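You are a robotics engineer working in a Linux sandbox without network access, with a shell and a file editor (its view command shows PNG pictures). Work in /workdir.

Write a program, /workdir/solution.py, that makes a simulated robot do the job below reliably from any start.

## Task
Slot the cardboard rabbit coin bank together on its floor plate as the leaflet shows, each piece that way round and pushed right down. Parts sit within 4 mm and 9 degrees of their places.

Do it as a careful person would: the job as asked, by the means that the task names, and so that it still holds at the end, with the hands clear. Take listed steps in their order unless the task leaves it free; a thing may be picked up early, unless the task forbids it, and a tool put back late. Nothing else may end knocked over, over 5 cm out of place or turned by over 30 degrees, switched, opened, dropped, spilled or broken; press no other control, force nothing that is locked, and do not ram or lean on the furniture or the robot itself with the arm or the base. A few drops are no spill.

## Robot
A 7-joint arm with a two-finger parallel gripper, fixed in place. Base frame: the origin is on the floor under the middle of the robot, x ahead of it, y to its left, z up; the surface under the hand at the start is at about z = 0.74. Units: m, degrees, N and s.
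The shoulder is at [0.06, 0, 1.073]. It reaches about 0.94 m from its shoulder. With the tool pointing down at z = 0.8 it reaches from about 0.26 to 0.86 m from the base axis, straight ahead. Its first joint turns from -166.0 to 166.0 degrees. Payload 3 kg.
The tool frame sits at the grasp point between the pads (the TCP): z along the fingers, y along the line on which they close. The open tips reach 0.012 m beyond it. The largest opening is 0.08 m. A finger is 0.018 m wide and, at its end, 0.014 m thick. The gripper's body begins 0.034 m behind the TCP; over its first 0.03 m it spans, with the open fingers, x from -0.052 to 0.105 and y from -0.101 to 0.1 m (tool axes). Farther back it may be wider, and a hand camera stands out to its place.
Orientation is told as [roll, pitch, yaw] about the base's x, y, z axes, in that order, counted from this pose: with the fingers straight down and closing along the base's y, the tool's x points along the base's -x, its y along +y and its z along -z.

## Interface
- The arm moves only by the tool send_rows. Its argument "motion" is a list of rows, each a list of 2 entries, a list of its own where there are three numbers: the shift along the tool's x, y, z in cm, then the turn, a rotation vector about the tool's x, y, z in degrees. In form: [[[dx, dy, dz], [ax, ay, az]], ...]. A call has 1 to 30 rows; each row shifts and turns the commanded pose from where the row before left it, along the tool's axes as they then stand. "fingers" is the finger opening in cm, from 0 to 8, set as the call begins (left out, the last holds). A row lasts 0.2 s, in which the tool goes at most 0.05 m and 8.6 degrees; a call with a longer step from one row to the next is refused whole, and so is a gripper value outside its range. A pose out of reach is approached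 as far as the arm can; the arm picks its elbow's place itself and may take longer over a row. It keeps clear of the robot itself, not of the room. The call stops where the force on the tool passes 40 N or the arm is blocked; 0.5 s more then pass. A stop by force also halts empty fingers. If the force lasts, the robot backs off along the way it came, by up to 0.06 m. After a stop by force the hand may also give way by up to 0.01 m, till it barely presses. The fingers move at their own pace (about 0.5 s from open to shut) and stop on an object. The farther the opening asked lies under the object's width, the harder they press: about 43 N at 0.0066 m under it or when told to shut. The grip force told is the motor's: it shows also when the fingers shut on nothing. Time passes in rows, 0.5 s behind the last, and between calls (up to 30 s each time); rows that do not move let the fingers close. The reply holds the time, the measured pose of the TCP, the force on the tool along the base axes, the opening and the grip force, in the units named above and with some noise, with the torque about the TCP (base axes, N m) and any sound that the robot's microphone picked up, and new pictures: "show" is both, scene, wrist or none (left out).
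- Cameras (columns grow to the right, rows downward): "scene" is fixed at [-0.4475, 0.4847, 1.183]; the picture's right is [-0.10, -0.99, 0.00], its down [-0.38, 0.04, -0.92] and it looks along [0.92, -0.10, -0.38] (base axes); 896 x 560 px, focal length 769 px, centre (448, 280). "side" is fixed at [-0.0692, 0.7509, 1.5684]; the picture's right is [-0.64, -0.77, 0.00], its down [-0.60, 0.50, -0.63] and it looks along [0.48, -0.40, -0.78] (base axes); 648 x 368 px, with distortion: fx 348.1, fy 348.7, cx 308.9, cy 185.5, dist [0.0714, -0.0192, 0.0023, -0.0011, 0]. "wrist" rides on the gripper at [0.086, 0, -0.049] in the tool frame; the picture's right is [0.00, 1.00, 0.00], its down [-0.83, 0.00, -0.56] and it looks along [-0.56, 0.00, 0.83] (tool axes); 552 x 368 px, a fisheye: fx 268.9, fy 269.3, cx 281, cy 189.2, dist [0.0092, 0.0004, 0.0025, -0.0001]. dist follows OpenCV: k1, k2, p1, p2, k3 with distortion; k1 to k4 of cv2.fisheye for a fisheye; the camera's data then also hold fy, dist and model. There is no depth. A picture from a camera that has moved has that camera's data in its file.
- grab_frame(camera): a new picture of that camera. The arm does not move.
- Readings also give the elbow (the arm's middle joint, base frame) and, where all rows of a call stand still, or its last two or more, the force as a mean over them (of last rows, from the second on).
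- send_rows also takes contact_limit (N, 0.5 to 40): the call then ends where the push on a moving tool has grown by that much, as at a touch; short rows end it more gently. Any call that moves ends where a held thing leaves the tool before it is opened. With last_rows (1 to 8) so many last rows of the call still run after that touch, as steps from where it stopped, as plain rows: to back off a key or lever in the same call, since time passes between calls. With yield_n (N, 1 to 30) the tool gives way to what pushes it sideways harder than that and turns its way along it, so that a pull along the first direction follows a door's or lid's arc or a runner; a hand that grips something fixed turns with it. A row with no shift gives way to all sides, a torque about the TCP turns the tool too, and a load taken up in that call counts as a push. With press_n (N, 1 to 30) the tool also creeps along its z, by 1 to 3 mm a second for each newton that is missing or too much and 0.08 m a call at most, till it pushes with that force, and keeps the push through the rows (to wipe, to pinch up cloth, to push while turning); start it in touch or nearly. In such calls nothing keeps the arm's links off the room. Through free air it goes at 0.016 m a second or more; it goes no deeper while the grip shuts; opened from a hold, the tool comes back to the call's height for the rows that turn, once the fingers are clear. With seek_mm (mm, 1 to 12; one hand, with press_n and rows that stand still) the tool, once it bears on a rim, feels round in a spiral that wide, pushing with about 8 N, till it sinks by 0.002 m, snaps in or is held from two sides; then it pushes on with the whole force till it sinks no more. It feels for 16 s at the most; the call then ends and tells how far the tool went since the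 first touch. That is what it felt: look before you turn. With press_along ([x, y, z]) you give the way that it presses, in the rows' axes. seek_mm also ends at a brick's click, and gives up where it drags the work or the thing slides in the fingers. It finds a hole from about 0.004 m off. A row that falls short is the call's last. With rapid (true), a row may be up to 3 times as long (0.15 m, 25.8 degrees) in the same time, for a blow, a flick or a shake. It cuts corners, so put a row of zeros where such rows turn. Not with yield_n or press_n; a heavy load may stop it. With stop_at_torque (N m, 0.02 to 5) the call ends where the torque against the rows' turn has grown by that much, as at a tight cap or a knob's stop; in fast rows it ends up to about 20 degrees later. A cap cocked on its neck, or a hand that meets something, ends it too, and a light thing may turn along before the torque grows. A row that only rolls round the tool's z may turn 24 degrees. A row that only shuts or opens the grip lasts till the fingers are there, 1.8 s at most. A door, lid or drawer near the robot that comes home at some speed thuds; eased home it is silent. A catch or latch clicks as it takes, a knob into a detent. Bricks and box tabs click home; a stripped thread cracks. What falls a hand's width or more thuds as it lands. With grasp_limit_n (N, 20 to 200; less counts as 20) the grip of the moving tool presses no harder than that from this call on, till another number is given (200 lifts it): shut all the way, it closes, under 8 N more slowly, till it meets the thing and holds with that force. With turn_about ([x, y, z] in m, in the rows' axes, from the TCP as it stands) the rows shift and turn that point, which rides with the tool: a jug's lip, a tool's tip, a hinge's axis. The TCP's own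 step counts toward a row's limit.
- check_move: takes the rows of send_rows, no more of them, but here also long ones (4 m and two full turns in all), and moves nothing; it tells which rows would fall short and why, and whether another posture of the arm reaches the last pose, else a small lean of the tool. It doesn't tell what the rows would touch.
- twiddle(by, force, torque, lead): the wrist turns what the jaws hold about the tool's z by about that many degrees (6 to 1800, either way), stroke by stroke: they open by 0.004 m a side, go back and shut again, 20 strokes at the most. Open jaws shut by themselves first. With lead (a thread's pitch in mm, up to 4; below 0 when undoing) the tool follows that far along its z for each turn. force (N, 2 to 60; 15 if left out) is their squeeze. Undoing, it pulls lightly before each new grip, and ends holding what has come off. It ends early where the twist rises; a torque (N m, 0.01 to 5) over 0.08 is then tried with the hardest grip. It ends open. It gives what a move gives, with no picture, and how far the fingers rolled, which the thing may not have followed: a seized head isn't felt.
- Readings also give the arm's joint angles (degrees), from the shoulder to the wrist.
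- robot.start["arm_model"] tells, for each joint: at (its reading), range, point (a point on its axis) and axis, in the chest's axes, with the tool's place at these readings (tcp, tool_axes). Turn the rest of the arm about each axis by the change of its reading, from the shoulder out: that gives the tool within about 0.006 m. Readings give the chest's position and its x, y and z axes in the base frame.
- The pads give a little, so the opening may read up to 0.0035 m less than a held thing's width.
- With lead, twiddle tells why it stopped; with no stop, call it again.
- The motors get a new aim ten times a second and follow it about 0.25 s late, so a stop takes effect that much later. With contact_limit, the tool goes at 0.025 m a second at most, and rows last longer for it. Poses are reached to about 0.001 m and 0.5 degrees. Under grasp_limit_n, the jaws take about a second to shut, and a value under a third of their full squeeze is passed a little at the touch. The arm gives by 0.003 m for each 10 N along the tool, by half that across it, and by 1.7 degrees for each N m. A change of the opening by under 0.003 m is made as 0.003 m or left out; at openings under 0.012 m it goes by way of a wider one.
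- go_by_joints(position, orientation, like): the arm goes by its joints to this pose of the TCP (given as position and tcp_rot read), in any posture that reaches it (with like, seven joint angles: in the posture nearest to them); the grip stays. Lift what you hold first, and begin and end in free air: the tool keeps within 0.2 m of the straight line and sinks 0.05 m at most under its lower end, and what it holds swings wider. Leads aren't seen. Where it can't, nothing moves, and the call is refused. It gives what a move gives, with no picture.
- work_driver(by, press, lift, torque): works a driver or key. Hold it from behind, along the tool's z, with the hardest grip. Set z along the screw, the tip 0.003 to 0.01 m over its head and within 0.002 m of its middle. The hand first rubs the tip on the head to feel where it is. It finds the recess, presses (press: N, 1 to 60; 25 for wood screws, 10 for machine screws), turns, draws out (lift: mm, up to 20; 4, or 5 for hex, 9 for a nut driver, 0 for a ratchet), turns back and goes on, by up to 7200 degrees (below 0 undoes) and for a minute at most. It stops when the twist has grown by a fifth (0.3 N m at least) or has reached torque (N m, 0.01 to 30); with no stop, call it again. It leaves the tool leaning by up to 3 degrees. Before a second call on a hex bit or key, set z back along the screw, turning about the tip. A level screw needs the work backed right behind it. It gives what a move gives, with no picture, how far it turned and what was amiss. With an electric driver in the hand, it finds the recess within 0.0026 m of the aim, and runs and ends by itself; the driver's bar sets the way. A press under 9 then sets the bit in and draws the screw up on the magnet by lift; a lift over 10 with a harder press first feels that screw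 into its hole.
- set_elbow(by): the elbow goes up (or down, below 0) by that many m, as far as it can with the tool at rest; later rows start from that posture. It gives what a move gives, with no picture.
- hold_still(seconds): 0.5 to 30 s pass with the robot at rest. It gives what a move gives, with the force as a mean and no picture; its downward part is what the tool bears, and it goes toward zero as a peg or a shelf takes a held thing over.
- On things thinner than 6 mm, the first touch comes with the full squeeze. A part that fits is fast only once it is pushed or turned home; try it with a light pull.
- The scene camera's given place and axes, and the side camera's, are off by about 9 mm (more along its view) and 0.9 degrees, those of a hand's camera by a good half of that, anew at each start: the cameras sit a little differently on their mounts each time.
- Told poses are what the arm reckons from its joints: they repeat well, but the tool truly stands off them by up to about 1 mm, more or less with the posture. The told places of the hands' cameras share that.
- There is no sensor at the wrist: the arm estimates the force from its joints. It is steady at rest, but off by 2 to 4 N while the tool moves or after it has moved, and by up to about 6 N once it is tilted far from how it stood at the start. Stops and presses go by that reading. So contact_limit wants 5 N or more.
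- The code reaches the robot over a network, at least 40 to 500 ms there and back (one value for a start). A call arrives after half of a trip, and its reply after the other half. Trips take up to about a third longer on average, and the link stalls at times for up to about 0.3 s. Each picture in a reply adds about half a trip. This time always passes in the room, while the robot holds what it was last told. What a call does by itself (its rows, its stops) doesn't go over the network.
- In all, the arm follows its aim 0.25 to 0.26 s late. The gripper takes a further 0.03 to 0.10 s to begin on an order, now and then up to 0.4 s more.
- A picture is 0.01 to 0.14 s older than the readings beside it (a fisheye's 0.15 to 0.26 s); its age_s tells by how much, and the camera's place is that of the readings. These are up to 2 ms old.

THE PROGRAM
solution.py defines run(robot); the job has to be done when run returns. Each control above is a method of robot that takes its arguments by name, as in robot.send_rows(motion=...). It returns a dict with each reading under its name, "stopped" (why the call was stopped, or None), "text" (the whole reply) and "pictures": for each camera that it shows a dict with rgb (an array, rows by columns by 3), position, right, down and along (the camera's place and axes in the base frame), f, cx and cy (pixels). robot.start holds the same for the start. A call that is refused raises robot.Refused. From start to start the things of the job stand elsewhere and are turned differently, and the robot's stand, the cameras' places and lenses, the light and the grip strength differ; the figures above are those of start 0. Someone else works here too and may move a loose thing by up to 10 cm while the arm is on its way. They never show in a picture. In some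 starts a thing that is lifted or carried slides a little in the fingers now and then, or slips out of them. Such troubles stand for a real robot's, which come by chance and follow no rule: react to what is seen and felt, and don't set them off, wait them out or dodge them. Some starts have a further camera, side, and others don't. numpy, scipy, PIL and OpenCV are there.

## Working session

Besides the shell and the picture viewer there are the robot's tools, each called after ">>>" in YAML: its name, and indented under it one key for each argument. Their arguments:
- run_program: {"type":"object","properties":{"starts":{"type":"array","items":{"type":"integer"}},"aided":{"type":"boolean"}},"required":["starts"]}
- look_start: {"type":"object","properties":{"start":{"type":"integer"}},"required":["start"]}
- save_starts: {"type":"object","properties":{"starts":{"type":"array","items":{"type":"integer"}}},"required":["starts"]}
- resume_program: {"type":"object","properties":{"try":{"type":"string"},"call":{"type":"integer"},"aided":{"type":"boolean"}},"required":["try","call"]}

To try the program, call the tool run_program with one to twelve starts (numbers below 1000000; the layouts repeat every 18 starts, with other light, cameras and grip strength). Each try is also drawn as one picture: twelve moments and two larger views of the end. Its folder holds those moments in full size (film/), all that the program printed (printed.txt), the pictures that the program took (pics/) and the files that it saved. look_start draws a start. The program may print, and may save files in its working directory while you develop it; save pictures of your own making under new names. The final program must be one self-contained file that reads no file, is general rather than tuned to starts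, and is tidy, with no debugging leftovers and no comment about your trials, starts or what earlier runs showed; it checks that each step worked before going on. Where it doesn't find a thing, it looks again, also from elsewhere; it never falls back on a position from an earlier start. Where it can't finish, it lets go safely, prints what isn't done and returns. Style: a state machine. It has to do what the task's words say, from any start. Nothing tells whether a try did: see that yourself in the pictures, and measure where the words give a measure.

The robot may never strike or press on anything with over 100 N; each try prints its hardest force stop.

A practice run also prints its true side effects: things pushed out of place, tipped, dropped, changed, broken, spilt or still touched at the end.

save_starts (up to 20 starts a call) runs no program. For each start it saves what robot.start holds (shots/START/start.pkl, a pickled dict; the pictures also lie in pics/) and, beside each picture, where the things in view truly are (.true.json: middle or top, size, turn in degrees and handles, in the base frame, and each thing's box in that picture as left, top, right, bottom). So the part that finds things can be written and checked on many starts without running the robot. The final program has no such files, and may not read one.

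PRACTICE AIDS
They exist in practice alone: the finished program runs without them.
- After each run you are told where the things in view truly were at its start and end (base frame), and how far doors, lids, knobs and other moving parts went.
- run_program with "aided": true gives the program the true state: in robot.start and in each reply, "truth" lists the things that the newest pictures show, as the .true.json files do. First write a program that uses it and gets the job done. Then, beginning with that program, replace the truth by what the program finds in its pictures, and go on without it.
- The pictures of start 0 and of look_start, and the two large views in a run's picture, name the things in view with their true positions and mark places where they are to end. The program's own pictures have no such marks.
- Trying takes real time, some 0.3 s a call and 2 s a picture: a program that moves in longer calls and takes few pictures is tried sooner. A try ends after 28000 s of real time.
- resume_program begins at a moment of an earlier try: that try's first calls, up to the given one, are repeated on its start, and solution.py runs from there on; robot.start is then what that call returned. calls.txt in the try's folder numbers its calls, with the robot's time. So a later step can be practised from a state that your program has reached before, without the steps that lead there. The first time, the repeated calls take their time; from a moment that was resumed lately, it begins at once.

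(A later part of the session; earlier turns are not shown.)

```bash
cd /workdir; sed -n 290,350p src/g_job.py; cat src/a_head.py src/b_parts.py
```

```text
        if self.piece is None:
            return self.push_back
        self.resume = self.miss
        self.mind_elbow()
        return self.miss if self.piece.pose is None else self.inspect

    def inspect(self):
        """Takes a close look at the piece in its holder."""
        piece = self.piece
        views = self.look_from(self.eyes_on(piece, 1), fingers=wide(piece.kind.grips[0]) / 10)
        pose, share = fit_outline(views, piece.kind, piece.pose, LYING if piece.kind is BACK else STANDING,
                                  self.bodies(piece))
        self.note("inspect", piece.pose, pose, share)  #DBG
        if share < 0.35:
            raise Surprise("not where it was")
        piece.pose = pose
        return self.plan

    def fits(self, world, margin, *stops):
        """Whether the open hand can come to each stop, given as (the piece's pose, grip), and rise from there."""
        tools = [(pose @ grip.pose, wide(grip)) for pose, grip in stops]
        ways = [(shift(z=up) @ tool @ shift(z=-back), opening) for back, up in ((0, 0), (40, 0), (0, 25), (15, 0), (40, 40))
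                for tool, opening in tools]
        return (all(tilt(tool) < MOST_TILT and lowest(tool, opening) > 0.3 for tool, opening in tools)
                and all(clearance(tool, opening, world) > margin for tool, opening in ways)
                and all(self.room(tool) > 1 for tool, _ in ways[:2 * len(stops)]))

    def plan(self):
        """Picks a grip that leads to the seat, or else one with which the piece can be stood aside."""
        piece, kind = self.piece, self.piece.kind
        self.grasps += 1
        if self.grasps > MOST_GRASPS:
            return self.push_back
        world = cloud(self.bodies(piece))
        usual = [grip for grip in kind.grips if self.fits(world, -1, (piece.pose, grip))]
        if usual:
            self.aside, self.grip = None, max(usual, key=lambda grip: min(8, self.room(
                shift(z=60) @ piece.pose @ grip.pose, piece.pose @ grip.pose, piece.seat @ grip.pose)))
            return self.grasp
        ways, poses = regrips(piece), twins(kind, piece.pose)
        takes = cache(lambda twin, index: self.fits(world, 1, (poses[twin], ways.grips[index])))
        for twin, stance, index in islice((way for way in ways.ways_from(poses) if takes(*way[::2])), 60):
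            self.grip = ways.grips[index]
            self.aside = self.free_place(self.grip, stance, world) if stance else None
            if self.aside is not None or not stance and self.fits(world, 1, (piece.seat, self.grip)):
                piece.pose = poses[twin]
                ways.distrust(self.grip, stance)
                return self.grasp
        return self.drag

    def free_place(self, grip, stance, world):
        """Where on the bare board a grip can leave the piece in a stance for the next one to take it, or None."""
        kind, ways = self.piece.kind, regrips(self.piece)
        pose, onward = ways.stances[stance], ways.onward[stance]
        short = shift(z=max(1.5 - lowest(pose @ grip.pose, wide(grip)), 0))
        radius = norm(apply(pose, kind.rim)[:, :2], axis=1).max()
        for y, x in product((-138, BOARD_Y[0] + radius + 8, -120), (0, -50, 50)):
            if norm(world[:, :2] - (x, y), axis=1).min() < min(radius + 10, 50):
                continue
            for yaw in (90, 270, 60, 120, 240, 300, 30, 150, 210, 330, 0, 180):
                place = shift(x, y) @ turn(z=yaw) @ pose
"""Slots the cardboard rabbit coin bank together on its floor plate.

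Lengths are in mm and angles in degrees. Poses are 4x4 matrices. The board
frame has its origin on the gridded board under the middle of the floor plate,
x along the board (the rabbit looks toward -x), y away from the robot, z up.
A piece's own frame has its outline in the x-z plane.
"""
from collections import namedtuple
from contextlib import suppress
from copy import copy
from dataclasses import dataclass
from functools import cache
from itertools import islice, product, takewhile

import cv2
import numpy as np
from scipy import ndimage
from scipy.spatial import ConvexHull, KDTree
from scipy.spatial.transform import Rotation

inv = np.linalg.inv
norm = np.linalg.norm


# ---------------------------------------------------------------- poses

def shift(x=0.0, y=0.0, z=0.0):
    pose = np.eye(4)
    pose[:3, 3] = x, y, z
    return pose


def turn(x=0.0, y=0.0, z=0.0):
    pose = np.eye(4)
    pose[:3, :3] = Rotation.from_rotvec([x, y, z], degrees=True).as_matrix()
    return pose


def twist(six):
    """The pose of a shift and a rotation vector."""
    return shift(*six[:3]) @ turn(*six[3:6])


def untwist(pose):
    return np.r_[pose[:3, 3], Rotation.from_matrix(pose[:3, :3]).as_rotvec(degrees=True)]


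def apply(pose, points):
    return np.asarray(points, float) @ pose[:3, :3].T + pose[:3, 3]


def gap(a, b):
    """How far two poses lie apart: a length and an angle."""
    six = untwist(inv(a) @ b)
    return norm(six[:3]), norm(six[3:])


def unit(vectors):
    return vectors / np.maximum(norm(vectors, axis=-1, keepdims=True), 1e-9)


def solve(misfit, start, spread, scale=np.inf, rounds=5):
    """Robust least squares. Each unknown is drawn toward 0 as far as its `spread` is small."""
    x = np.array(start, float)
    for _ in range(rounds):
        off = misfit(x)
        slope = np.stack([(misfit(x + step) - off) / 1e-3 for step in 1e-3 * np.eye(len(x))], 1)
        weighted = slope.T / (1 + (off / scale) ** 2)
        pull = 1 / np.square(spread, dtype=float) * np.ones(len(x))
        x -= np.linalg.solve(weighted @ slope + np.diag(pull), weighted @ off + pull * x)
    return x


# ---------------------------------------------------------------- the kit

CARD = 4.0
PLATE_HALF = (88, 65)
PLATE_TOP = 8.0
HOLDER_FLOOR = 2.0
RASTER, RASTER_REACH = 0.5, 130
FLAT = turn(x=-90)


Grip = namedtuple("Grip", "pose span")


def by_faces(x, z, lean=0, heading=0):
    """A grip across the card. The heading tells on which side the hand's camera is."""
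    return Grip(shift(x, 0, z) @ turn(y=lean) @ turn(z=heading) @ turn(x=180), CARD)


class Slab:
    """A flat body with an outline."""

    def __init__(self, corners, thickness=CARD):
        self.corners, self.half = np.array(corners, float), thickness / 2
        self.raster = np.zeros((int(2 * RASTER_REACH / RASTER),) * 2, np.uint8)
        cv2.fillPoly(self.raster, [np.int32(16 * (self.corners + RASTER_REACH) / RASTER)], 1, shift=4)
        points, tangents = [], []
        for a, b in zip(self.corners, np.roll(self.corners, -1, 0)):
            count = round(norm(b - a) / 2)
            points += [a + (b - a) * (k + 0.5) / count for k in range(count)]
            tangents += [unit(b - a)] * count
        self.rim = np.insert(points, 1, 0, axis=1)
        self.along = np.insert(tangents, 1, 0, axis=1)
        self.outward = np.cross((0, 1, 0), self.along)
        steps = np.arange(-RASTER_REACH, RASTER_REACH, 6.0)
        grid = np.array(list(product(steps, [0], steps)))
        self.inside = grid[self.covers(grid)]
        self.ring = (self.rim + 4 * self.outward)[::2]
        self.ring = self.ring[~self.covers(self.ring)]
        self.centre = np.insert(np.argwhere(self.raster).mean(0)[::-1] * RASTER - RASTER_REACH, 1, 0)
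        self.skin = np.vstack([points + (0, side * self.half, 0) for points in (self.rim, self.inside) for side in (-1, 1)])

    def covers(self, points):
        """Whether points of the slab's plane lie within its outline."""
        cells = np.clip(np.rint((points[..., ::2] + RASTER_REACH) / RASTER), 0, len(self.raster) - 1).astype(int)
        return self.raster[cells[..., 1], cells[..., 0]] > 0


def block(length, width, height, place):
    """A box that stands on a place, as a slab and its pose."""
    corners = np.array([(-1, -1), (1, -1), (1, 1), (-1, 1)]) * (length / 2, width / 2)
    return Slab(corners, height), place @ shift(z=height / 2) @ FLAT


def cloud(bodies):
    """Points on the skins of bodies, each given as (slab, pose)."""
    return np.vstack([apply(pose, slab.skin) for slab, pose in bodies])


def overlap(slab, pose, bodies):
    """The share of a slab that lies inside other bodies. The holders have slots for upright ones."""
    inside = np.zeros(len(slab.inside), bool)
    for other, where in bodies:
        if isinstance(other, Kind) or abs(pose[2, 1]) > 0.1:
            points = apply(inv(where) @ pose, slab.inside)
            inside |= other.covers(points) & (abs(points[:, 1]) < other.half + 1)
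    return inside.mean()


class Kind(Slab):
    """A shape of the kit, which comes in a holder so high. `entry` is the height over its seat
    from which it may touch others on its way down. `way` leads to there, as shifts and turns
    from the seat along the board's axes. `drop` is how far short of the seat the hand has to stop."""

    def __init__(self, outline, mirrored=False, holder=16, grips=(), entry=0.0, way=None, drop=0.0):
        corners = np.array([pair.split(",") for pair in outline.split()], float)
        super().__init__(np.vstack([corners, corners[::-1] * (-1, 1)]) if mirrored else corners)
        self.mirrored, self.holder, self.grips = mirrored, holder, grips
        self.entry, self.drop = entry, drop
        self.way = way or [(0, 0, entry + 30, 0, 0, 0)]


PLATE = Kind("64,-65 73,-63.2 81,-58 86.2,-50 88,-41 88,41 86.2,50 81,58 73,63.2 64,65", True)
FLANK = Kind(
    """-47,0 -20,0 -20,-5 -17.5,-7.5 17.5,-7.5 20,-5 20,0 45,0 48.3,0.5 51,2 56.5,7.5 60.5,14 63,21 64,29
    62.9,37 60.3,44 56.3,50.3 52.6,54 52,55.5 52,59 51,62.5 48.8,65 45.5,66 42,66 40.2,63 40.2,33 35.8,33
    35.8,63 34,66 10,66 10,70.5 8,73 -8,73 -10,70.5 -10,66 -34,66 -35.8,63 -35.8,33 -40.2,33 -40.2,63
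    -42,66 -45,66 -48.5,65 -51,62.5 -52,59 -52,5 -51.3,2.5 -49.5,0.7""",
    grips=[by_faces(0, 48), by_faces(6, 47, 20), by_faces(20, 54, 40)], entry=7.5)
CHEST = Kind(
    """23,0 24.8,3 24.8,33 29.2,33 29.2,3 31,0 59,0 62,1.5 63,4 63,24 62,26.5 59,28 56,28 54.2,25 54.2,14
    49.8,14 49.8,25 48,28 46,28 46,60 44.5,63 41,64 39.2,61 39.2,51 34.8,51 34.8,61 33,64 31,64 31,68 27,72
    14,72 14,106 12.5,109 10,110 4,110 2.2,107 2.2,95""",
    True, grips=[by_faces(0, 85)], entry=66)
RUMP = Kind(
    """23,0 24.8,3 24.8,33 29.2,33 29.2,3 31,0 39,0 42,1.5 43,4 43,52 42,63 39.3,71.5 35.3,79 29.5,85.7
    22.5,90.7 14.5,94 4,96 2.2,93 2.2,85.3""",
    True, grips=[by_faces(0, 81), by_faces(0, 81, -20), by_faces(-8, 80, -40)], entry=66)
BACK = Kind(
    "10.2,-24.8 10.2,-29 34,-29 35.5,-27.5 35.5,27.5 34,29 10.2,29 10.2,24.8",
    True, holder=10, grips=[Grip(inv(FLAT) @ shift(-22, 0, z) @ turn(y=180), 58) for z in (10, 10.8)],
    way=[(0, 0, 58, 0, 20, 0), (0, 0, 22, 0, 20, 0), (0, -1.5, 20, 0, 0, 0), (0, -1.5, 16, -7, 0, 0),
         (0, -1.5, 6, -7, 0, 0), (0, 0.8, 6, -7, 0, 0), (0, 0.8, 3, 0, 0, 0)])
TAIL = Kind(
    """-2.2,0 2.2,0 2.2,-19.8 4,-23 7.1,-22.9 8.4,-23.6 9.2,-26.1 11.1,-28.5 13.9,-29.7 16.1,-29.7 18.7,-28.5
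    21.1,-30.3 24.9,-31.5 27.7,-30.8 29.7,-28.8 30.6,-26.1 33.9,-26.3 36.9,-25.1 38.9,-22.5 39.4,-19.8
    38.7,-16.8 41.1,-15.1 42.7,-11.3 41.4,-7.1 38.7,-4.9 39.4,-2.3 38.9,0.9 36.9,3.5 33.9,4.7 30.6,4.4
    29.6,7.2 27.4,9.2 24.9,9.7 22.1,9.1 19.4,7.5 15.2,7.5 14.6,9.2 13.6,11.2 11.7,12 -8.1,12 -10.1,11.2
    -11,9.2 -11,-11.5 -10.1,-13.6 -8.1,-14.5 -4,-14.5 -2.2,-11.5""",
    grips=[by_faces(25.5, 7.5, 30, 180)], entry=34)
FOOT = Kind(
    """-2.2,0 2.2,0 2.2,-11 4,-14 10.2,-14 12.5,-6.7 13.9,-0.2 13.7,3.8 12.2,7.3 9.5,10.5 6.2,12.5 2,13.8
    -2,13.8 -7,12.3 -13.5,10 -41,0.1 -44,-1.9 -45.8,-4.7 -45.7,-7.7 -43.8,-10.5 -40.5,-12.5 -36,-13.6
    -31,-14 -4,-14 -2.2,-11""",
    holder=10, grips=[by_faces(-18.5, 13, -25)], entry=28)
PAW = Kind(
    """-2.2,0 2.2,0 2.2,-19 4,-22 7,-21.9 9.3,-20.9 10.6,-19.2 11,-17.2 11,10.3 10.3,12.8 8.8,14.3 6.5,15
    -20,15.6 -21.8,12.6 -21.8,2.8 -26.2,2.8 -26.2,12.6 -28,15.7 -30.5,15.8 -34.5,14.8 -37.7,12.6 -40,9
    -41,4.8 -40.8,0.8 -39.5,-2.7 -37,-5.7 -9.5,-21.3 -7,-21.9 -4,-22 -2.2,-19""",
    holder=10, grips=[by_faces(-29, 4), by_faces(-30, 10)], entry=35)
CARROT = Kind(
    """-39.2,0 -34.8,0 -34.8,-2.7 -33,-5.7 21.1,-10.5 24.6,-10 27.1,-8.5 28.9,-6.5 32.9,-6.5 34.8,-3.5 34.8,0
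    39.2,0 39.2,-4 41,-7 43.6,-8.2 48.1,-9.6 53.6,-10.5 56.3,-10.2 57.7,-8.8 57.3,-7 55.1,-5 52.6,-3.5
    52.3,-2.5 53.1,-1.6 57.1,-0.2 58.7,1.8 57.1,3.9 53.1,5.3 52.3,6.3 52.8,7.3 55.4,8.8 57.5,11 57.9,12.7
    56.6,14 53.6,14.5 48.1,13.5 41.1,11.2 35.1,9.2 31.6,9.1 30.1,10 28.6,13.3 26.6,15.5 24.4,16.8 21.1,17.2
    4.6,14.8 -57.9,5.8 -60.4,4.3 -61.4,1.5 -60.4,-1.3 -57.9,-2.8 -46.9,-3.9 -46,-4.5 -45.9,-5.6 -41,-5.7
    -39.2,-2.7""",
    holder=10, grips=[by_faces(22, 19, 22, 180), by_faces(22, 19, 22)], entry=20, drop=6.5)
MUZZLE = Kind(
    """-2.2,0 2.2,0 2.2,-21.6 4,-24.6 12,-24.6 12,-20.1 13.4,-19.8 14.2,-19.1 18.7,-3.9 20.7,3.1 21.9,11.6
    21.5,16.6 20.5,22.1 18.7,25.6 15.9,29.3 12.4,32.1 9.2,34.1 4.9,36.4 -0.1,37.8 -5.1,38.1 -10,37.1
    -11.8,34.1 -11.8,16.8 -16.2,16.8 -16.2,32.4 -17.9,35.1 -24.1,33.3 -34.1,29.3 -35.9,28.4 -37.8,25.8
    -37.8,9.9 -42.2,9.9 -42.2,22.6 -43.8,25.4 -48.1,24 -52.6,21.8 -55.9,18.8 -58.3,15.1 -59.5,11.1 -59.8,7.1
    -59.3,3.6 -57.9,-0.1 -55.6,-3.4 -52.1,-6.1 -48.1,-8 -31.1,-13.9 -19.6,-18.8 -15.1,-19.1 -13.8,-19.4
    -12.9,-21.4 -12.9,-35.9 -12.4,-37.6 -11.3,-38.7 -9.6,-39 -4,-39 -2.2,-35.9""",
    holder=20, grips=[by_faces(-15, 15)], entry=54)
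FACE = Kind(
    """2.2,0 2.2,-26.4 4,-29.4 8.2,-29.3 16.2,-28.3 23.2,-26.4 30.2,-23.9 35.2,-20.7 38.2,-16.7 39.6,-13.2
    39.9,-10.7 39.2,-7.2 37.7,-4.7 34.2,-1.7 32.2,-0.2 31.7,1.3 31.7,6.3 31.2,11.3 30.2,14.8 28.2,18.8
    25.9,22.8 25.9,32.3 25.2,34.8 23.7,36.7 21.7,37.6 20,37.8 18.2,34.8 18.2,25.7 13.8,25.7 13.8,34.8 12,37.8""",
    True, grips=[by_faces(-17, 17), by_faces(17, 17)], entry=50)
WHISKERS = Kind(
    "2.2,0 2.2,-18.2 4,-21.2 30.8,-21.2 23,-13.3 36,-8.4 23.2,-3.4 29.1,3.4 11,3.4 8.1,11.3",
    True, holder=10, grips=[Grip(shift(z=7) @ turn(z=-90) @ turn(x=180), 58)], entry=38)
EAR = Kind(
    """-2.2,0 2.2,0 2.2,-19 4,-22 7.1,-22 9,-21.4 10,-19.4 10,4.4 13.8,11.2 17.2,20.6 19.4,30.6 20.2,40.6
    19.9,49.4 18.8,56.2 17.2,61.2 14.9,65.6 12.1,68.1 9.1,69 5.9,68.1 2.5,65.6 -0.9,61.2 -3.8,55.6 -6.9,48.1
    -9.4,38.8 -10.5,29.4 -10.6,21.9 -10,10.6 -10,-19.1 -9.1,-21.2 -7.1,-22 -4,-22 -2.2,-19""",
    grips=[by_faces(7, 56)], entry=34)


STOPS = [block(18, 146, 7, shift(x=x)) for x in (-48, 48)] + [block(192, 18, 7, shift(y=y)) for y in (-36, 36)]


def middle(kind, pose):
    rim = apply(pose, kind.rim)
    return (rim.min(0) + rim.max(0)) / 2


def holder(kind, pose):
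    """The holder in which a piece stands along the board, or the two rails on which the back lies, as bodies."""
    place = shift(*middle(kind, pose)[:2])
    if kind is BACK:
        return [block(8, 40, kind.holder, place @ shift(x)) for x in (-22, 22)]
    return [block(np.ptp(apply(pose, kind.rim)[:, 0]) + 11, 16, kind.holder, place)]


def twins(kind, pose):
    """The poses that a symmetric piece's outline cannot tell apart."""
    flips = [np.eye(4), turn(z=180), turn(x=180), turn(y=180)]
    return [pose @ flip for flip in flips[:4 if kind is BACK else 2 if kind.mirrored else 1]]


def nearest_twin(kind, pose, reference):
    return min(twins(kind, pose), key=lambda twin: gap(twin, reference)[1])


@dataclass(eq=False)
class Piece:
    """`seat` is where it belongs, `pose` where it was last seen; it slots into the pieces named in `into`."""
    name: str
    kind: Kind
    seat: np.ndarray
    into: tuple = ()
    pose: np.ndarray = None
    seated: bool = False


def leaflet():
    """The floor plate and the pieces in the order of the leaflet's steps."""
    def at(x, y, z, yaw=0):
        return shift(x, y, PLATE_TOP + z) @ turn(z=yaw)

    flanks = ("far flank", "near flank")
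    return [
        Piece("floor plate", PLATE, at(0, 0, -CARD / 2) @ FLAT, pose=at(0, 0, -CARD / 2) @ FLAT, seated=True),
        Piece("far flank", FLANK, at(0, 27, 0), ("floor plate",)),
        Piece("near flank", FLANK, at(0, -27, 0), ("floor plate",)),
        Piece("chest", CHEST, at(-38, 0, 0, -90), flanks),
        Piece("rump", RUMP, at(38, 0, 0, -90), flanks),
        Piece("back", BACK, at(0, 0, 68, 180) @ FLAT, flanks),
        Piece("tail", TAIL, at(38, 0, 85.3), ("rump",)),
        Piece("far foot", FOOT, at(-38, 52, 14), ("chest",)),
        Piece("near foot", FOOT, at(-38, -52, 14), ("chest",)),
        Piece("far paw", PAW, at(-38, 37, 51), ("chest",)),
        Piece("near paw", PAW, at(-38, -37, 51), ("chest",)),
        Piece("carrot", CARROT, at(-62, 0, 53.8, 90), ("far paw", "near paw")),
        Piece("muzzle", MUZZLE, at(-38, 0, 95), ("chest",)),
        Piece("face", FACE, at(-52, 0, 111.8, -90), ("muzzle",)),
        Piece("whiskers", WHISKERS, at(-78, 0, 104.9, -90), ("muzzle",)),
        Piece("far ear", EAR, at(-52, 16, 137.5), ("face",)),
        Piece("near ear", EAR, at(-52, -16, 137.5), ("face",)),
    ]
```

```bash
cd /workdir; cat src/c_view.py src/d_arm.py src/e_fit.py
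```

```text
# ---------------------------------------------------------------- pictures

def sample(image, pixels):
    """Values of an image at any array of pixel positions; 0 outside it."""
    flat = pixels.reshape(-1, 2).astype(np.float32)
    padded = np.resize(flat, (len(flat) // 1024 + 1, 1024, 2))
    values = cv2.remap(image, padded, None, cv2.INTER_LINEAR)
    return values.reshape((-1,) + image.shape[2:])[:len(flat)].reshape(pixels.shape[:-1] + image.shape[2:])


def warmth(rgb):
    """High on card, print and wood, low on the green board and the blue table."""
    return np.log((rgb[..., 0] + 6) / (rgb[..., 2] + 6))


class View:
    """A picture. `told` is its camera in the base frame as the robot tells it,
    `pose` the camera in the board frame as far as that is known."""

    def __init__(self, picture, tool, opening, cast=None, told=None):
        self.focal = np.array([picture["f"], picture.get("fy", picture["f"])])
        self.centre = np.array([picture["cx"], picture["cy"]])
        self.fisheye = picture["dist"] if picture.get("model") == "fisheye" else None
        self.told = shift(*1000 * np.array(picture["position"]))
        axes = np.array([picture["right"], picture["down"], picture["along"]]).T
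        self.told[:3, :3] = Rotation.from_matrix(axes).as_matrix()
        self.told = self.told if told is None else told
        self.pose = None
        rgb = picture["rgb"].astype(np.float32) + 4
        self.size = np.array(rgb.shape[1::-1])
        self.fingers = np.zeros(rgb.shape[:2], np.float32)
        for corners in box_corners((finger_boxes if self.fisheye is not None else hand_boxes)(opening) + [-2, 2]):
            pixels = self.project(apply(tool, corners), self.told)
            cv2.fillConvexPoly(self.fingers, cv2.convexHull(np.int32(pixels)), 1)
        self.cast = self.finger_colour(rgb) if cast is None else cast
        glare = rgb[..., 0] > 250
        rgb /= self.cast
        rgb[glare, 0] = np.maximum(rgb[glare, 0], 1.12 * rgb[glare, 2])
        self.rgb = cv2.GaussianBlur(rgb, (0, 0), 0.6)
        self.grey = np.log(self.rgb).mean(2)
        red, green, blue = cv2.split(np.log(cv2.GaussianBlur(rgb, (0, 0), 1.2)))
        self.green = ((green - red > 0.13) & (green - blue > -0.09)).astype(np.float32)
        self.board_warmth = np.median(warmth(self.rgb)[self.green > 0]) + 0.1 if self.green.any() else 0.0

    def finger_colour(self, rgb):
        """The hue that the light and the camera give to the grey fingers."""
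        colours = cv2.GaussianBlur(rgb, (0, 0), 1.2)[cv2.erode(self.fingers, np.ones((15, 15))) > 0]
        colours = colours[colours.sum(1) >= np.median(colours.sum(1))]
        return np.median(colours / colours[:, 1:2], axis=0)

    def filled(self):
        """From 0 where the picture shows the board or the table to 1 where it shows something warm or white."""
        pallor = np.log((self.rgb[..., 0] + 6) / (self.rgb[..., 1:].max(2) + 6))
        board = np.median(pallor[self.green > 0]) if self.green.any() else -0.3
        return np.clip(np.maximum((warmth(self.rgb) - self.board_warmth) / 0.25, 1.9 - 3 * pallor / board), 0, 1)

    def behind_fingers(self, pixels):
        return sample(self.fingers, pixels) > 0

    def project(self, points, pose=None):
        local = apply(inv(self.pose if pose is None else pose), points)
        xy, depth = local[..., :2], local[..., 2:]
        if self.fisheye is None:
            return self.centre + self.focal * xy / np.maximum(depth, 1)
        angle = np.arctan2(norm(xy, axis=-1, keepdims=True), depth)
        bent = angle * np.polyval(np.r_[self.fisheye[::-1], 1], angle ** 2)
        return self.centre + self.focal * unit(xy) * bent

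    def shows(self, pixels, margin=6):
        inside = ((pixels > margin) & (pixels < self.size - 1 - margin)).all(-1)
        if self.fisheye is None:
            return inside
        return inside & (norm(pixels - self.centre, axis=-1) < 1.03 * self.focal[0])

    def against_board(self, points):
        """Whether points have the board behind them, or the table next to its ends and far edge."""
        eye = self.pose[:3, 3]
        ground = eye[:2] + (points[..., :2] - eye[:2]) * eye[2] / np.maximum(eye[2] - points[..., 2:], 1)
        return ((ground > (BOARD_X[0] - 40, BOARD_Y[0])) & (ground < (BOARD_X[1] + 40, BOARD_Y[1] + 90))).all(-1)

    def cover(self, bodies):
        """Where the picture shows these bodies, with a small margin."""
        mask = np.zeros_like(self.green)
        for slab, pose in bodies:
            for y in np.linspace(-slab.half, slab.half, int(slab.half) + 1):
                pixels = self.project(apply(pose, slab.rim + (0, y, 0)))
                if self.shows(pixels).any():
                    cv2.fillPoly(mask, [np.int32(pixels.round())], 1)
        return cv2.dilate(mask, np.ones((5, 5)))

    def flatten(self, image, xs, ys, z=0.0):
        """An image laid onto a level plane of the board frame, and where it was in view."""
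        pixels = self.project(np.stack(np.broadcast_arrays(xs[None], ys[:, None], z), -1))
        return sample(image, pixels), self.shows(pixels)


# ---------------------------------------------------------------- the board

GRID = 20
BOARD_X, BOARD_Y = (-410, 410), (-205, 115)


def grid_samples():
    xs = np.arange(BOARD_X[0] + 10, BOARD_X[1], GRID)
    ys = np.arange(BOARD_Y[0] + 10, BOARD_Y[1], GRID)
    rows = [(x, y + d, 0, 0, 1, 0) for x in xs for y in ys[:-1] for d in (6, 14)]
    rows += [(x + d, y, 0, 1, 0, 0) for x in xs[:-1] for y in ys for d in (6, 14)]
    return np.hsplit(np.array(rows, float), 2)


GRID_POINTS, GRID_ALONG = grid_samples()


def peak(profiles, offsets):
    """Place and height of each profile's highest peak; no height at a profile's end."""
    top = profiles.argmax(1)
    inner = np.clip(top, 1, len(offsets) - 2)
    low, mid, high = (profiles[np.arange(len(top)), inner + k] for k in (-1, 0, 1))
    part = 0.5 * (low - high) / np.minimum(low - 2 * mid + high, -1e-6)
    return offsets[inner] + np.clip(part, -1, 1) * (offsets[1] - offsets[0]), mid * (top == inner)


def find_grid_lines(view, reach):
    """Grid points on bare board, the pixels where their lines are seen, and the lines' normals."""
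    pixels = view.project(GRID_POINTS)
    along = view.project(GRID_POINTS + GRID_ALONG) - pixels
    normal = unit(along[:, ::-1] * (-1, 1))
    across = abs(((view.project(GRID_POINTS + GRID_ALONG[:, [1, 0, 2]]) - pixels) * normal).sum(1))
    keep = view.shows(pixels) & (across * GRID > 8) & (norm(along, axis=1) * GRID > 6)
    keep &= sample(cv2.erode(view.green, np.ones((7, 7))), pixels) > 0.9
    pixels, along, normal = pixels[keep], along[keep], normal[keep]
    offsets = np.arange(-reach - 2.5, reach + 2.51, 0.5)
    across = pixels[:, None] + normal[:, None] * offsets[:, None]
    profiles = np.mean([sample(view.grey, across + k * along[:, None]) for k in range(-3, 4)], 0)
    ridge = profiles[:, 5:-5] - (profiles[:, :-10] + profiles[:, 10:]) / 2
    offset, height = peak(ridge, offsets[5:-5])
    seen = height > 0.03
    return GRID_POINTS[keep][seen], (pixels + normal * offset[:, None])[seen], normal[seen], keep.sum()


def fit_grid(view, reaches=(6, 4, 2, 2)):
    """Sets view.pose by the board's grid; tells whether the grid bears that out."""
    start = view.pose
    for reach in reaches:
        points, pixels, normals, tried = find_grid_lines(view, reach)
        if len(points) < 40:
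            return False

        def misfit(six):
            return ((view.project(points, start @ twist(six)) - pixels) * normals).sum(1)

        six = solve(misfit, untwist(inv(start) @ view.pose), (20, 20, 20, 3, 3, 3), reach / 5)
        view.pose = start @ twist(six)
    good = (abs(misfit(six)) < 0.5).sum()
    view.note = (int(good), int(tried), round(float(np.median(abs(misfit(six)))), 2))  #DBG
    return good >= max(40, 0.6 * tried)


def grid_frame(view):
    """Some frame that lies on the board's grid, from the grid's two waves in the flattened picture."""
    steps = np.arange(-512, 512, 2.0)
    xs, ys = view.pose[0, 3] + steps, view.pose[1, 3] + steps
    ridge = view.grey - cv2.GaussianBlur(view.grey, (0, 0), 2.5)
    bare, shown = view.flatten(cv2.erode(view.green, np.ones((9, 9))), xs, ys)
    weight = bare * shown / (1 + (steps[None] ** 2 + steps[:, None] ** 2) / 250 ** 2) ** 2
    if weight.sum() < 300:
        return None
    lines = view.flatten(ridge, xs, ys)[0] * weight
    power = np.fft.fftshift(abs(np.fft.fft2(lines, (2048, 2048)))).astype(np.float32)
    angle, rate = np.meshgrid(np.radians(np.arange(0, 90, 0.25)), np.linspace(0.9, 1.1, 41) / GRID)
    waves = [rate[..., None] * np.stack([np.cos(angle + a), np.sin(angle + a)], -1) for a in (0, np.pi / 2)]
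    best = np.prod([sample(power, 1024 + 4096 * wave) for wave in waves], 0).argmax()
    places = np.stack(np.meshgrid(xs, ys), -1)
    origin = (places * weight[..., None]).sum((0, 1)) / weight.sum()
    for wave in (wave.reshape(-1, 2)[best] for wave in waves):
        phase = np.angle((lines * np.exp(2j * np.pi * (places - origin) @ wave)).sum())
        origin = origin + phase / (2 * np.pi) * wave / (wave @ wave)
    return shift(*origin) @ turn(z=np.degrees(angle.flat[best])) @ shift(y=-GRID_POINTS[-1, 1] % GRID - GRID)


def find_board(view):
    """Sets view.pose from a level guess of any place and heading; tells whether one pose alone fits."""
    frame = grid_frame(view)
    if frame is None:
        return False
    view.pose = inv(frame) @ view.pose
    if not fit_grid(view, (5, 4, 3, 2, 2)):
        return False
    x, y = np.meshgrid(np.arange(-500, 500, 5) + 2.5, np.arange(-295, 205, 5) + 2.5)
    plate = PLATE.covers(np.stack([x, 0 * x, y], -1) * 1.03)
    board = (abs(x) < BOARD_X[1]) & (y > BOARD_Y[0]) & (y < BOARD_Y[1])
    evidence = [(0, view.green, np.where(board, 1, -4)), (0, 1 - view.green, -0.3 * board),
                (PLATE_TOP, view.green, -9 * plate), (PLATE_TOP, 1 - view.green, 1.3 * plate)]
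    xs, ys = np.arange(-1000, 1000, 5) + 2.5, np.arange(-795, 705, 5) + 2.5
    cells = np.arange(-25, 26) * GRID
    on_line = shift(y=GRID_POINTS[-1, 1])
    found, options = view.pose, []
    for quarter in range(4):
        view.pose = on_line @ turn(z=90 * quarter) @ inv(on_line) @ found
        if (view.told @ inv(view.pose))[:2, 1] @ view.told[:2, 3] < 0:
            continue
        score = sum(cv2.matchTemplate(np.multiply(*view.flatten(image, xs, ys, z)), np.float32(weights), cv2.TM_CCORR)
                    for z, image, weights in evidence)[::4, ::4]
        for index in np.argsort(-score, axis=None)[:2]:
            row, column = np.unravel_index(index, score.shape)
            options.append((score[row, column], shift(-cells[column], -cells[row]) @ view.pose))
    options.sort(key=lambda option: -option[0])
    view.pose = options[0][1]
    view.margin = options[0][0] - options[1][0]  #DBG
    return fit_grid(view, (3, 2, 2)) and options[0][0] - options[1][0] > 120


# ---------------------------------------------------------------- the arm

FINGERS_DOWN = turn(y=180)
STILL = [[0, 0, 0], [0, 0, 0]]


HAND = [((-21, 21), (-102, 102), (-72, -34)), ((-31, 31), (-104, 104), (-112, -72)), ((-54, -20), (-25, 25), (-92, -46)),
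        ((70, 112), (-18, 18), (-96, -49)), ((20, 80), (-10, 10), (-112, -72)), ((-48, 48), (-48, 48), (-260, -105))]
FINGER = [((-9, 9), (0, 14), (-8, 12)), ((-10, 10), (5, 20), (-16, -8)), ((-11, 11), (8, 27), (-34, -16))]


def finger_boxes(opening):
    """Boxes round the fingers, along the tool's axes."""
    finger = np.array(FINGER) + np.array([[0], [opening / 2], [0]])
    return np.vstack([finger, np.sort(finger * [[1], [-1], [1]])])


def hand_boxes(opening):
    return np.vstack([HAND, finger_boxes(opening)])


def box_corners(boxes):
    return np.array([list(product(*box)) for box in boxes])


def clearance(tool, opening, points):
    """How far the hand stays from the points; below 0 where one lies inside it."""
    boxes = hand_boxes(opening)
    local = apply(inv(tool), points[norm(points - tool[:3, 3], axis=1) < 270])
    out = abs(local[:, None] - boxes.mean(2)) - np.ptp(boxes, axis=2) / 2
    return np.min(norm(np.maximum(out, 0), axis=2) + np.minimum(out.max(2), 0), initial=50)


class Arm:
    """Moves the tool to poses in the base frame."""

    def __init__(self, robot):
        self.robot = robot
        self.reading = robot.start
        self.aim = self.pose
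        model = robot.start["arm_model"]
        chest = shift(*1000 * np.array(robot.start["chest position"]))
        chest[:3, :3] = np.transpose(robot.start["chest axes"])
        self.rest = np.array(model["at"])
        self.limits = np.array(model["range"])
        self.points = apply(chest, 1000 * np.array(model["point"]))
        self.axes = unit(np.array(model["axis"]) @ chest[:3, :3].T)
        self.rest_pose = self.pose

    @property
    def pose(self):
        pose = shift(*1000 * np.array(self.reading["position"]))
        pose[:3, :3] = Rotation.from_euler("xyz", self.reading["tcp_rot"], degrees=True).as_matrix()
        return pose @ FINGERS_DOWN

    @property
    def opening(self):
        return 1000 * self.reading["gripper_width"]

    def forward(self, joints):
        pose = np.eye(4)
        for point, axis, angle in zip(self.points, self.axes, joints - self.rest):
            pose = pose @ shift(*point) @ turn(*angle * axis) @ shift(*-point)
        return pose @ self.rest_pose

    def split(self, pose):
        """A pose's yaw, on the branch that the last joint can reach, and the tilt that is left."""
        x, y, z, w = Rotation.from_matrix((pose @ FINGERS_DOWN)[:3, :3]).as_quat()
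        middle = self.bearing(pose) - self.limits[6].mean()
        yaw = (2 * np.degrees(np.arctan2(z, w)) - middle + 180) % 360 - 180 + middle
        return yaw, untwist(turn(z=-yaw) @ pose @ FINGERS_DOWN)[3:]

    def bearing(self, pose):
        x, y, _ = pose[:3, 3] - self.points[1]
        return np.degrees(np.arctan2(y, x))

    def posture(self, pose):
        """Joint angles for a pose with the elbow up, and how far they stay from limits and full stretch."""
        bearing = self.bearing(pose)
        easy = np.array([bearing, 20, 0, 100, 0, 60, bearing - self.split(pose)[0]])

        def misfit(change):
            return untwist(inv(pose) @ self.forward(easy + change)) * (1, 1, 1, 5, 5, 5)

        change = np.zeros(7)
        for spread in (0.1, 0.3, 1, 3):
            change = solve(misfit, change, spread * np.array([3, 3, 1, 3, 3, 3, 3]), rounds=3)
        joints = easy + change
        room = min((joints - self.limits[:, 0]).min(), (self.limits[:, 1] - joints).min(), joints[3] - 42)
        return joints, room if norm(misfit(change)) < 2 else -90

    def row_to(self, pose):
        """The row that leads the aim to a pose, rounded as the robot takes it."""
        six = untwist(inv(self.aim) @ pose)
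        step, swing = (six[:3] / 10).round(2), six[3:].round(2)
        self.aim = self.aim @ shift(*10 * step) @ turn(*swing)
        return [step.tolist(), swing.tolist()]

    def rows_to(self, goal, step):
        origin = self.aim
        (yaw0, tilt0), (yaw1, tilt1) = self.split(origin), self.split(goal)
        way = goal[:3, 3] - origin[:3, 3]
        swing = np.hypot(yaw1 - yaw0, norm(tilt1 - tilt0))
        count = int(np.ceil(max(norm(way) / step, swing / 7.5) - 0.02))
        return [self.row_to(shift(*origin[:3, 3] + part * way) @ turn(z=yaw0 + part * (yaw1 - yaw0))
                            @ turn(*tilt0 + part * (tilt1 - tilt0)) @ FINGERS_DOWN)
                for part in np.arange(1, count + 1) / max(count, 1)]

    def move(self, *legs, show="none", **options):
        """Goes straight from pose to pose, each leg given as (pose, mm a row); tells why it ended early, if it did."""
        rows = [row for goal, step in legs for row in self.rows_to(goal, step)]
        if show != "none":
            rows += [STILL] * 3
        calls = [rows[first:first + 30] for first in range(0, len(rows), 30)] or [[STILL]]
        for call in calls:
            self.reading = self.robot.send_rows(motion=call, show=show if call is calls[-1] else "none", **options)
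            why = self.reading["stopped"] or ("out of reach" in self.reading["text"] and "out of reach")
            if why:
                self.aim = self.pose
                return why
        if show != "none":
            self.aim = self.pose
        return None

    def unwind(self):
        """Brings the elbow back up where it has wandered; needs free air round the hand."""
        joints = self.posture(self.aim)[0]
        orientation = Rotation.from_matrix((self.aim @ FINGERS_DOWN)[:3, :3]).as_euler("xyz", degrees=True)
        with suppress(self.robot.Refused):
            self.reading = self.robot.go_by_joints(position=(self.aim[:3, 3] / 1000).tolist(),
                                                   orientation=orientation.tolist(), like=joints.tolist())


# ---------------------------------------------------------------- outlines in pictures

CLEAR_EDGE = 0.04
NARROW, WIDE = (4, 3, 2, 1.5), (6, 4, 3, 2, 1.5)
STANDING = (2, 0.3, 0.15, 0.3, 1, 0.3)
ROUGHLY_STANDING = (3, 2, 0.15, 0.3, 1, 0.3)
LYING = (2, 0.15, 2, 0.3, 3, 0.3)
SEATED = (0.3, 0.3, 0.3, 1, 1, 3)
FREE = (2, 2, 2, 3, 3, 3)


def hidden(points, eye, bodies):
    """Which points are hidden from the eye by bodies, given as (slab, pose)."""
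    out = np.zeros(len(points), bool)
    for slab, pose in bodies:
        origin, rays = apply(inv(pose), eye), (points - eye) @ pose[:3, :3]
        climb = np.where(abs(rays[:, 1]) < 1e-6, 1e-6, rays[:, 1])
        enters, leaves = np.clip((np.array([[-slab.half], [slab.half]]) - origin[1]) / climb, 0, 1)
        for part in (enters, (enters + leaves) / 2, leaves):
            out |= (enters != leaves) & slab.covers(origin + rays * part[:, None])
    return out


def silhouette(view, kind, pose, others):
    """The points of a piece's outline that a view shows against what lies behind:
    in the piece's frame, as pixels, and the pixels' tangents and outward normals."""
    eye = apply(inv(pose), view.pose[:3, 3])
    wall_shown = ((eye - kind.rim) * kind.outward).sum(1) > 0
    rows = []
    for side in (-1, 1):
        edge = wall_shown != (side * eye[1] > CARD / 2)
        points = kind.rim[edge] + (0, side * CARD / 2, 0)
        rows.append(np.stack([points, points + kind.along[edge], points + 0.7 * (kind.outward[edge] + (0, side, 0))]))
    points, ahead, beside = np.concatenate(rows, 1)
    placed = apply(pose, points)
    pixels = view.project(placed)
    tangent = view.project(apply(pose, ahead)) - pixels
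    normal = unit(tangent[:, ::-1] * (-1, 1))
    normal *= np.sign(((view.project(apply(pose, beside)) - pixels) * normal).sum(1))[:, None]
    keep = view.shows(pixels) & ~view.behind_fingers(pixels)
    keep &= norm(tangent, axis=1) * norm(placed - view.pose[:3, 3], axis=1) > 0.3 * view.focal[0]
    keep &= ~hidden(apply(pose, beside), view.pose[:3, 3], [(kind, pose), *others])
    return points[keep], pixels[keep], tangent[keep], normal[keep]


def find_edges(view, pixels, tangent, normal, reach):
    """How far along each normal the clearest edge lies, and how clear it is."""
    offsets = np.arange(-reach - 1.5, reach + 1.51, 0.5)
    across = pixels[:, None] + normal[:, None] * offsets[:, None]
    colours = np.mean([sample(view.rgb, across + k * tangent[:, None]) for k in range(-2, 3)], 0)
    inner, outer = colours[:, :-4], colours[:, 4:]
    contrast = norm(outer - inner, axis=2) / (norm(colours, axis=2).mean(1, keepdims=True) + 10)
    cooling = np.minimum(warmth(inner), view.board_warmth + 0.45) - warmth(outer)
    return peak(np.sqrt(contrast * np.maximum(cooling, 0) + 0.05 * contrast ** 2), offsets[2:-2])


def outline_edges(view, kind, pose, others, reach):
    """The points of a piece's outline that have an edge near them, its pixels and normals, and how many were tried."""
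    points, pixels, tangent, normal = silhouette(view, kind, pose, others)
    if not len(points):
        return points, pixels, normal, 0
    offset, clear = find_edges(view, pixels, tangent, normal, reach)
    seen = clear > CLEAR_EDGE
    return points[seen], (pixels + normal * offset[:, None])[seen], normal[seen], len(points)


def fit_outline(views, kind, guess, spread, others, reaches=NARROW):
    """The pose near the guess at which a piece's outline lies on edges in the
    views, and the share of the outline that then does."""
    six = np.zeros(6)
    for reach in reaches:
        found = [(view, *outline_edges(view, kind, guess @ twist(six), others, reach)) for view in views]
        tried = sum(edges[-1] for edges in found)
        if tried < 12:
            return guess, 0.0

        def misfit(six):
            pose = guess @ twist(six)
            return np.concatenate([((view.project(apply(pose, points)) - pixels) * normal).sum(1)
                                   for view, points, pixels, normal, _ in found])

        six = solve(misfit, six, spread, reach / 3, rounds=3)
    return guess @ twist(six), (abs(misfit(six)) < 0.8).sum() / max(tried, 40)


# ---------------------------------------------------------------- a piece in the fingers

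def likeness(before, after, kind, hold):
    """How alike the flutes in a held piece's edge look in two views of the hand's camera; `after` is posed in the tool's frame."""
    eye = after.pose[:3, 3]
    shown = (unit(apply(inv(hold), eye) - kind.rim) * kind.outward).sum(1) > 0.2
    shown &= ~hidden(apply(hold, kind.rim + 0.7 * kind.outward), eye, [(kind, hold)])
    walls = (kind.rim[shown] + np.arange(-2, 3)[:, None, None] * kind.along[shown] / 2
             + np.array([(0, y, 0) for y in (-1, 0, 1)])[:, None, None])
    pixels = after.project(apply(hold, walls))
    first, second = (np.diff(sample(view.rgb.sum(2) ** 0.5, pixels), axis=1)[:, :, before.shows(pixels[1, 2])].ravel()
                     for view in (before, after))
    return unit(first) @ unit(second)


def register(view, bodies, reach=32):
    """Mends the pose of a fixed camera's view by the pieces and holders that it shows."""
    board = np.zeros_like(view.green)
    cv2.fillConvexPoly(board, cv2.convexHull(np.int32(view.project(GRID_POINTS))), 1)
    warm, covered = warmth(view.rgb), view.cover(bodies)
    view.board_warmth = np.median(warm[board > covered]) + 0.1
    warm = np.pad(np.clip((warm - view.board_warmth) / 0.25, 0, 1) - 0.5, reach)
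    score = cv2.matchTemplate(warm, covered - board * (1 - covered), cv2.TM_CCORR)
    right, down = np.degrees((np.array(cv2.minMaxLoc(score)[3]) - reach) / view.focal)
    start, six = view.pose, np.array([0, 0, 0, down, -right, 0])
    pieces = [body for body in bodies if isinstance(body[0], Kind)]
    for reach in WIDE:
        view.pose = start @ twist(six)
        found = [(pose, *outline_edges(view, kind, pose, bodies, reach)) for kind, pose in pieces]

        def misfit(six):
            return np.concatenate([((view.project(apply(pose, points), start @ twist(six)) - pixels) * normal).sum(1)
                                   for pose, points, pixels, normal, _ in found])

        six = solve(misfit, six, (6, 6, 10, 0.6, 0.6, 0.6), reach / 3, rounds=3)
    view.pose = start @ twist(six)
    view.note = (six, (abs(misfit(six)) < 0.8).sum() / sum(f[-1] for f in found), len(misfit(six)))  #DBG


def loose_in_pads(hold):
    """The spread of a held piece's pose: it may slide and turn in the plane of the pads."""
    return (np.array([(2, 0.3, 2), (0.3, 3, 0.3)]) @ abs(hold[:3, :3])).ravel()


def find_pinched(view, kind, hold):
    """How a pinched piece sits, and the share of its outline that bears that out. The view is posed in the tool's frame."""
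    guesses = [shift(z=8) @ turn(y=swing) @ shift(z=-8) @ hold for swing in (0, 8, -8, 16, -16, 26, -26)]
    fits = [fit_outline([view], kind, guess, loose_in_pads(hold), [], (10, 7) + WIDE) for guess in guesses]
    return max(fits, key=lambda fit: fit[1] - apart(kind, fit[0], hold) / 100)


def find_hold(views, covers, kind, hold):
    """The same for a piece that is held by its faces; `covers` tell where the views show other bodies."""
    holds = np.array([shift(x, 0, z) @ turn(y=angle) @ hold
                      for x, z, angle in product(range(-12, 13, 3), range(-3, 31, 3), range(-88, 89, 4))])
    score = 0
    for view, cover in zip(views, covers):
        warm = np.clip((warmth(view.rgb) - view.board_warmth) / 0.25, 0, 1) - 0.5
        warm = cv2.GaussianBlur(warm * (1 - view.fingers) * (1 - cover * (warm > 0)), (0, 0), 1)
        for points, weight in ((kind.inside, 1), (kind.ring, -1)):
            placed = np.einsum("nij,pj->npi", holds[:, :3, :3], points) + holds[:, None, :3, 3]
            score = score + weight * sample(warm, view.project(placed)).mean(1)

    def fitted(guess):
        (front, share), (back, other) = (fit_outline([view], kind, guess, loose_in_pads(hold), [], WIDE) for view in views)
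        doubt = max(apart(kind, front, back) - 4, 0) / 30
        return (share + other) / 2 - doubt, front @ twist(untwist(inv(front) @ back) / 2)

    found = [(np.inf, hold)] + [(score[best], holds[best]) for best in np.argsort(-score)[:600]]
    for count in (20, 4):
        found = [fitted(guess) for _, guess in distinct(kind, found, count, 4)]
    return max(found, key=lambda fit: fit[0])[::-1]
```

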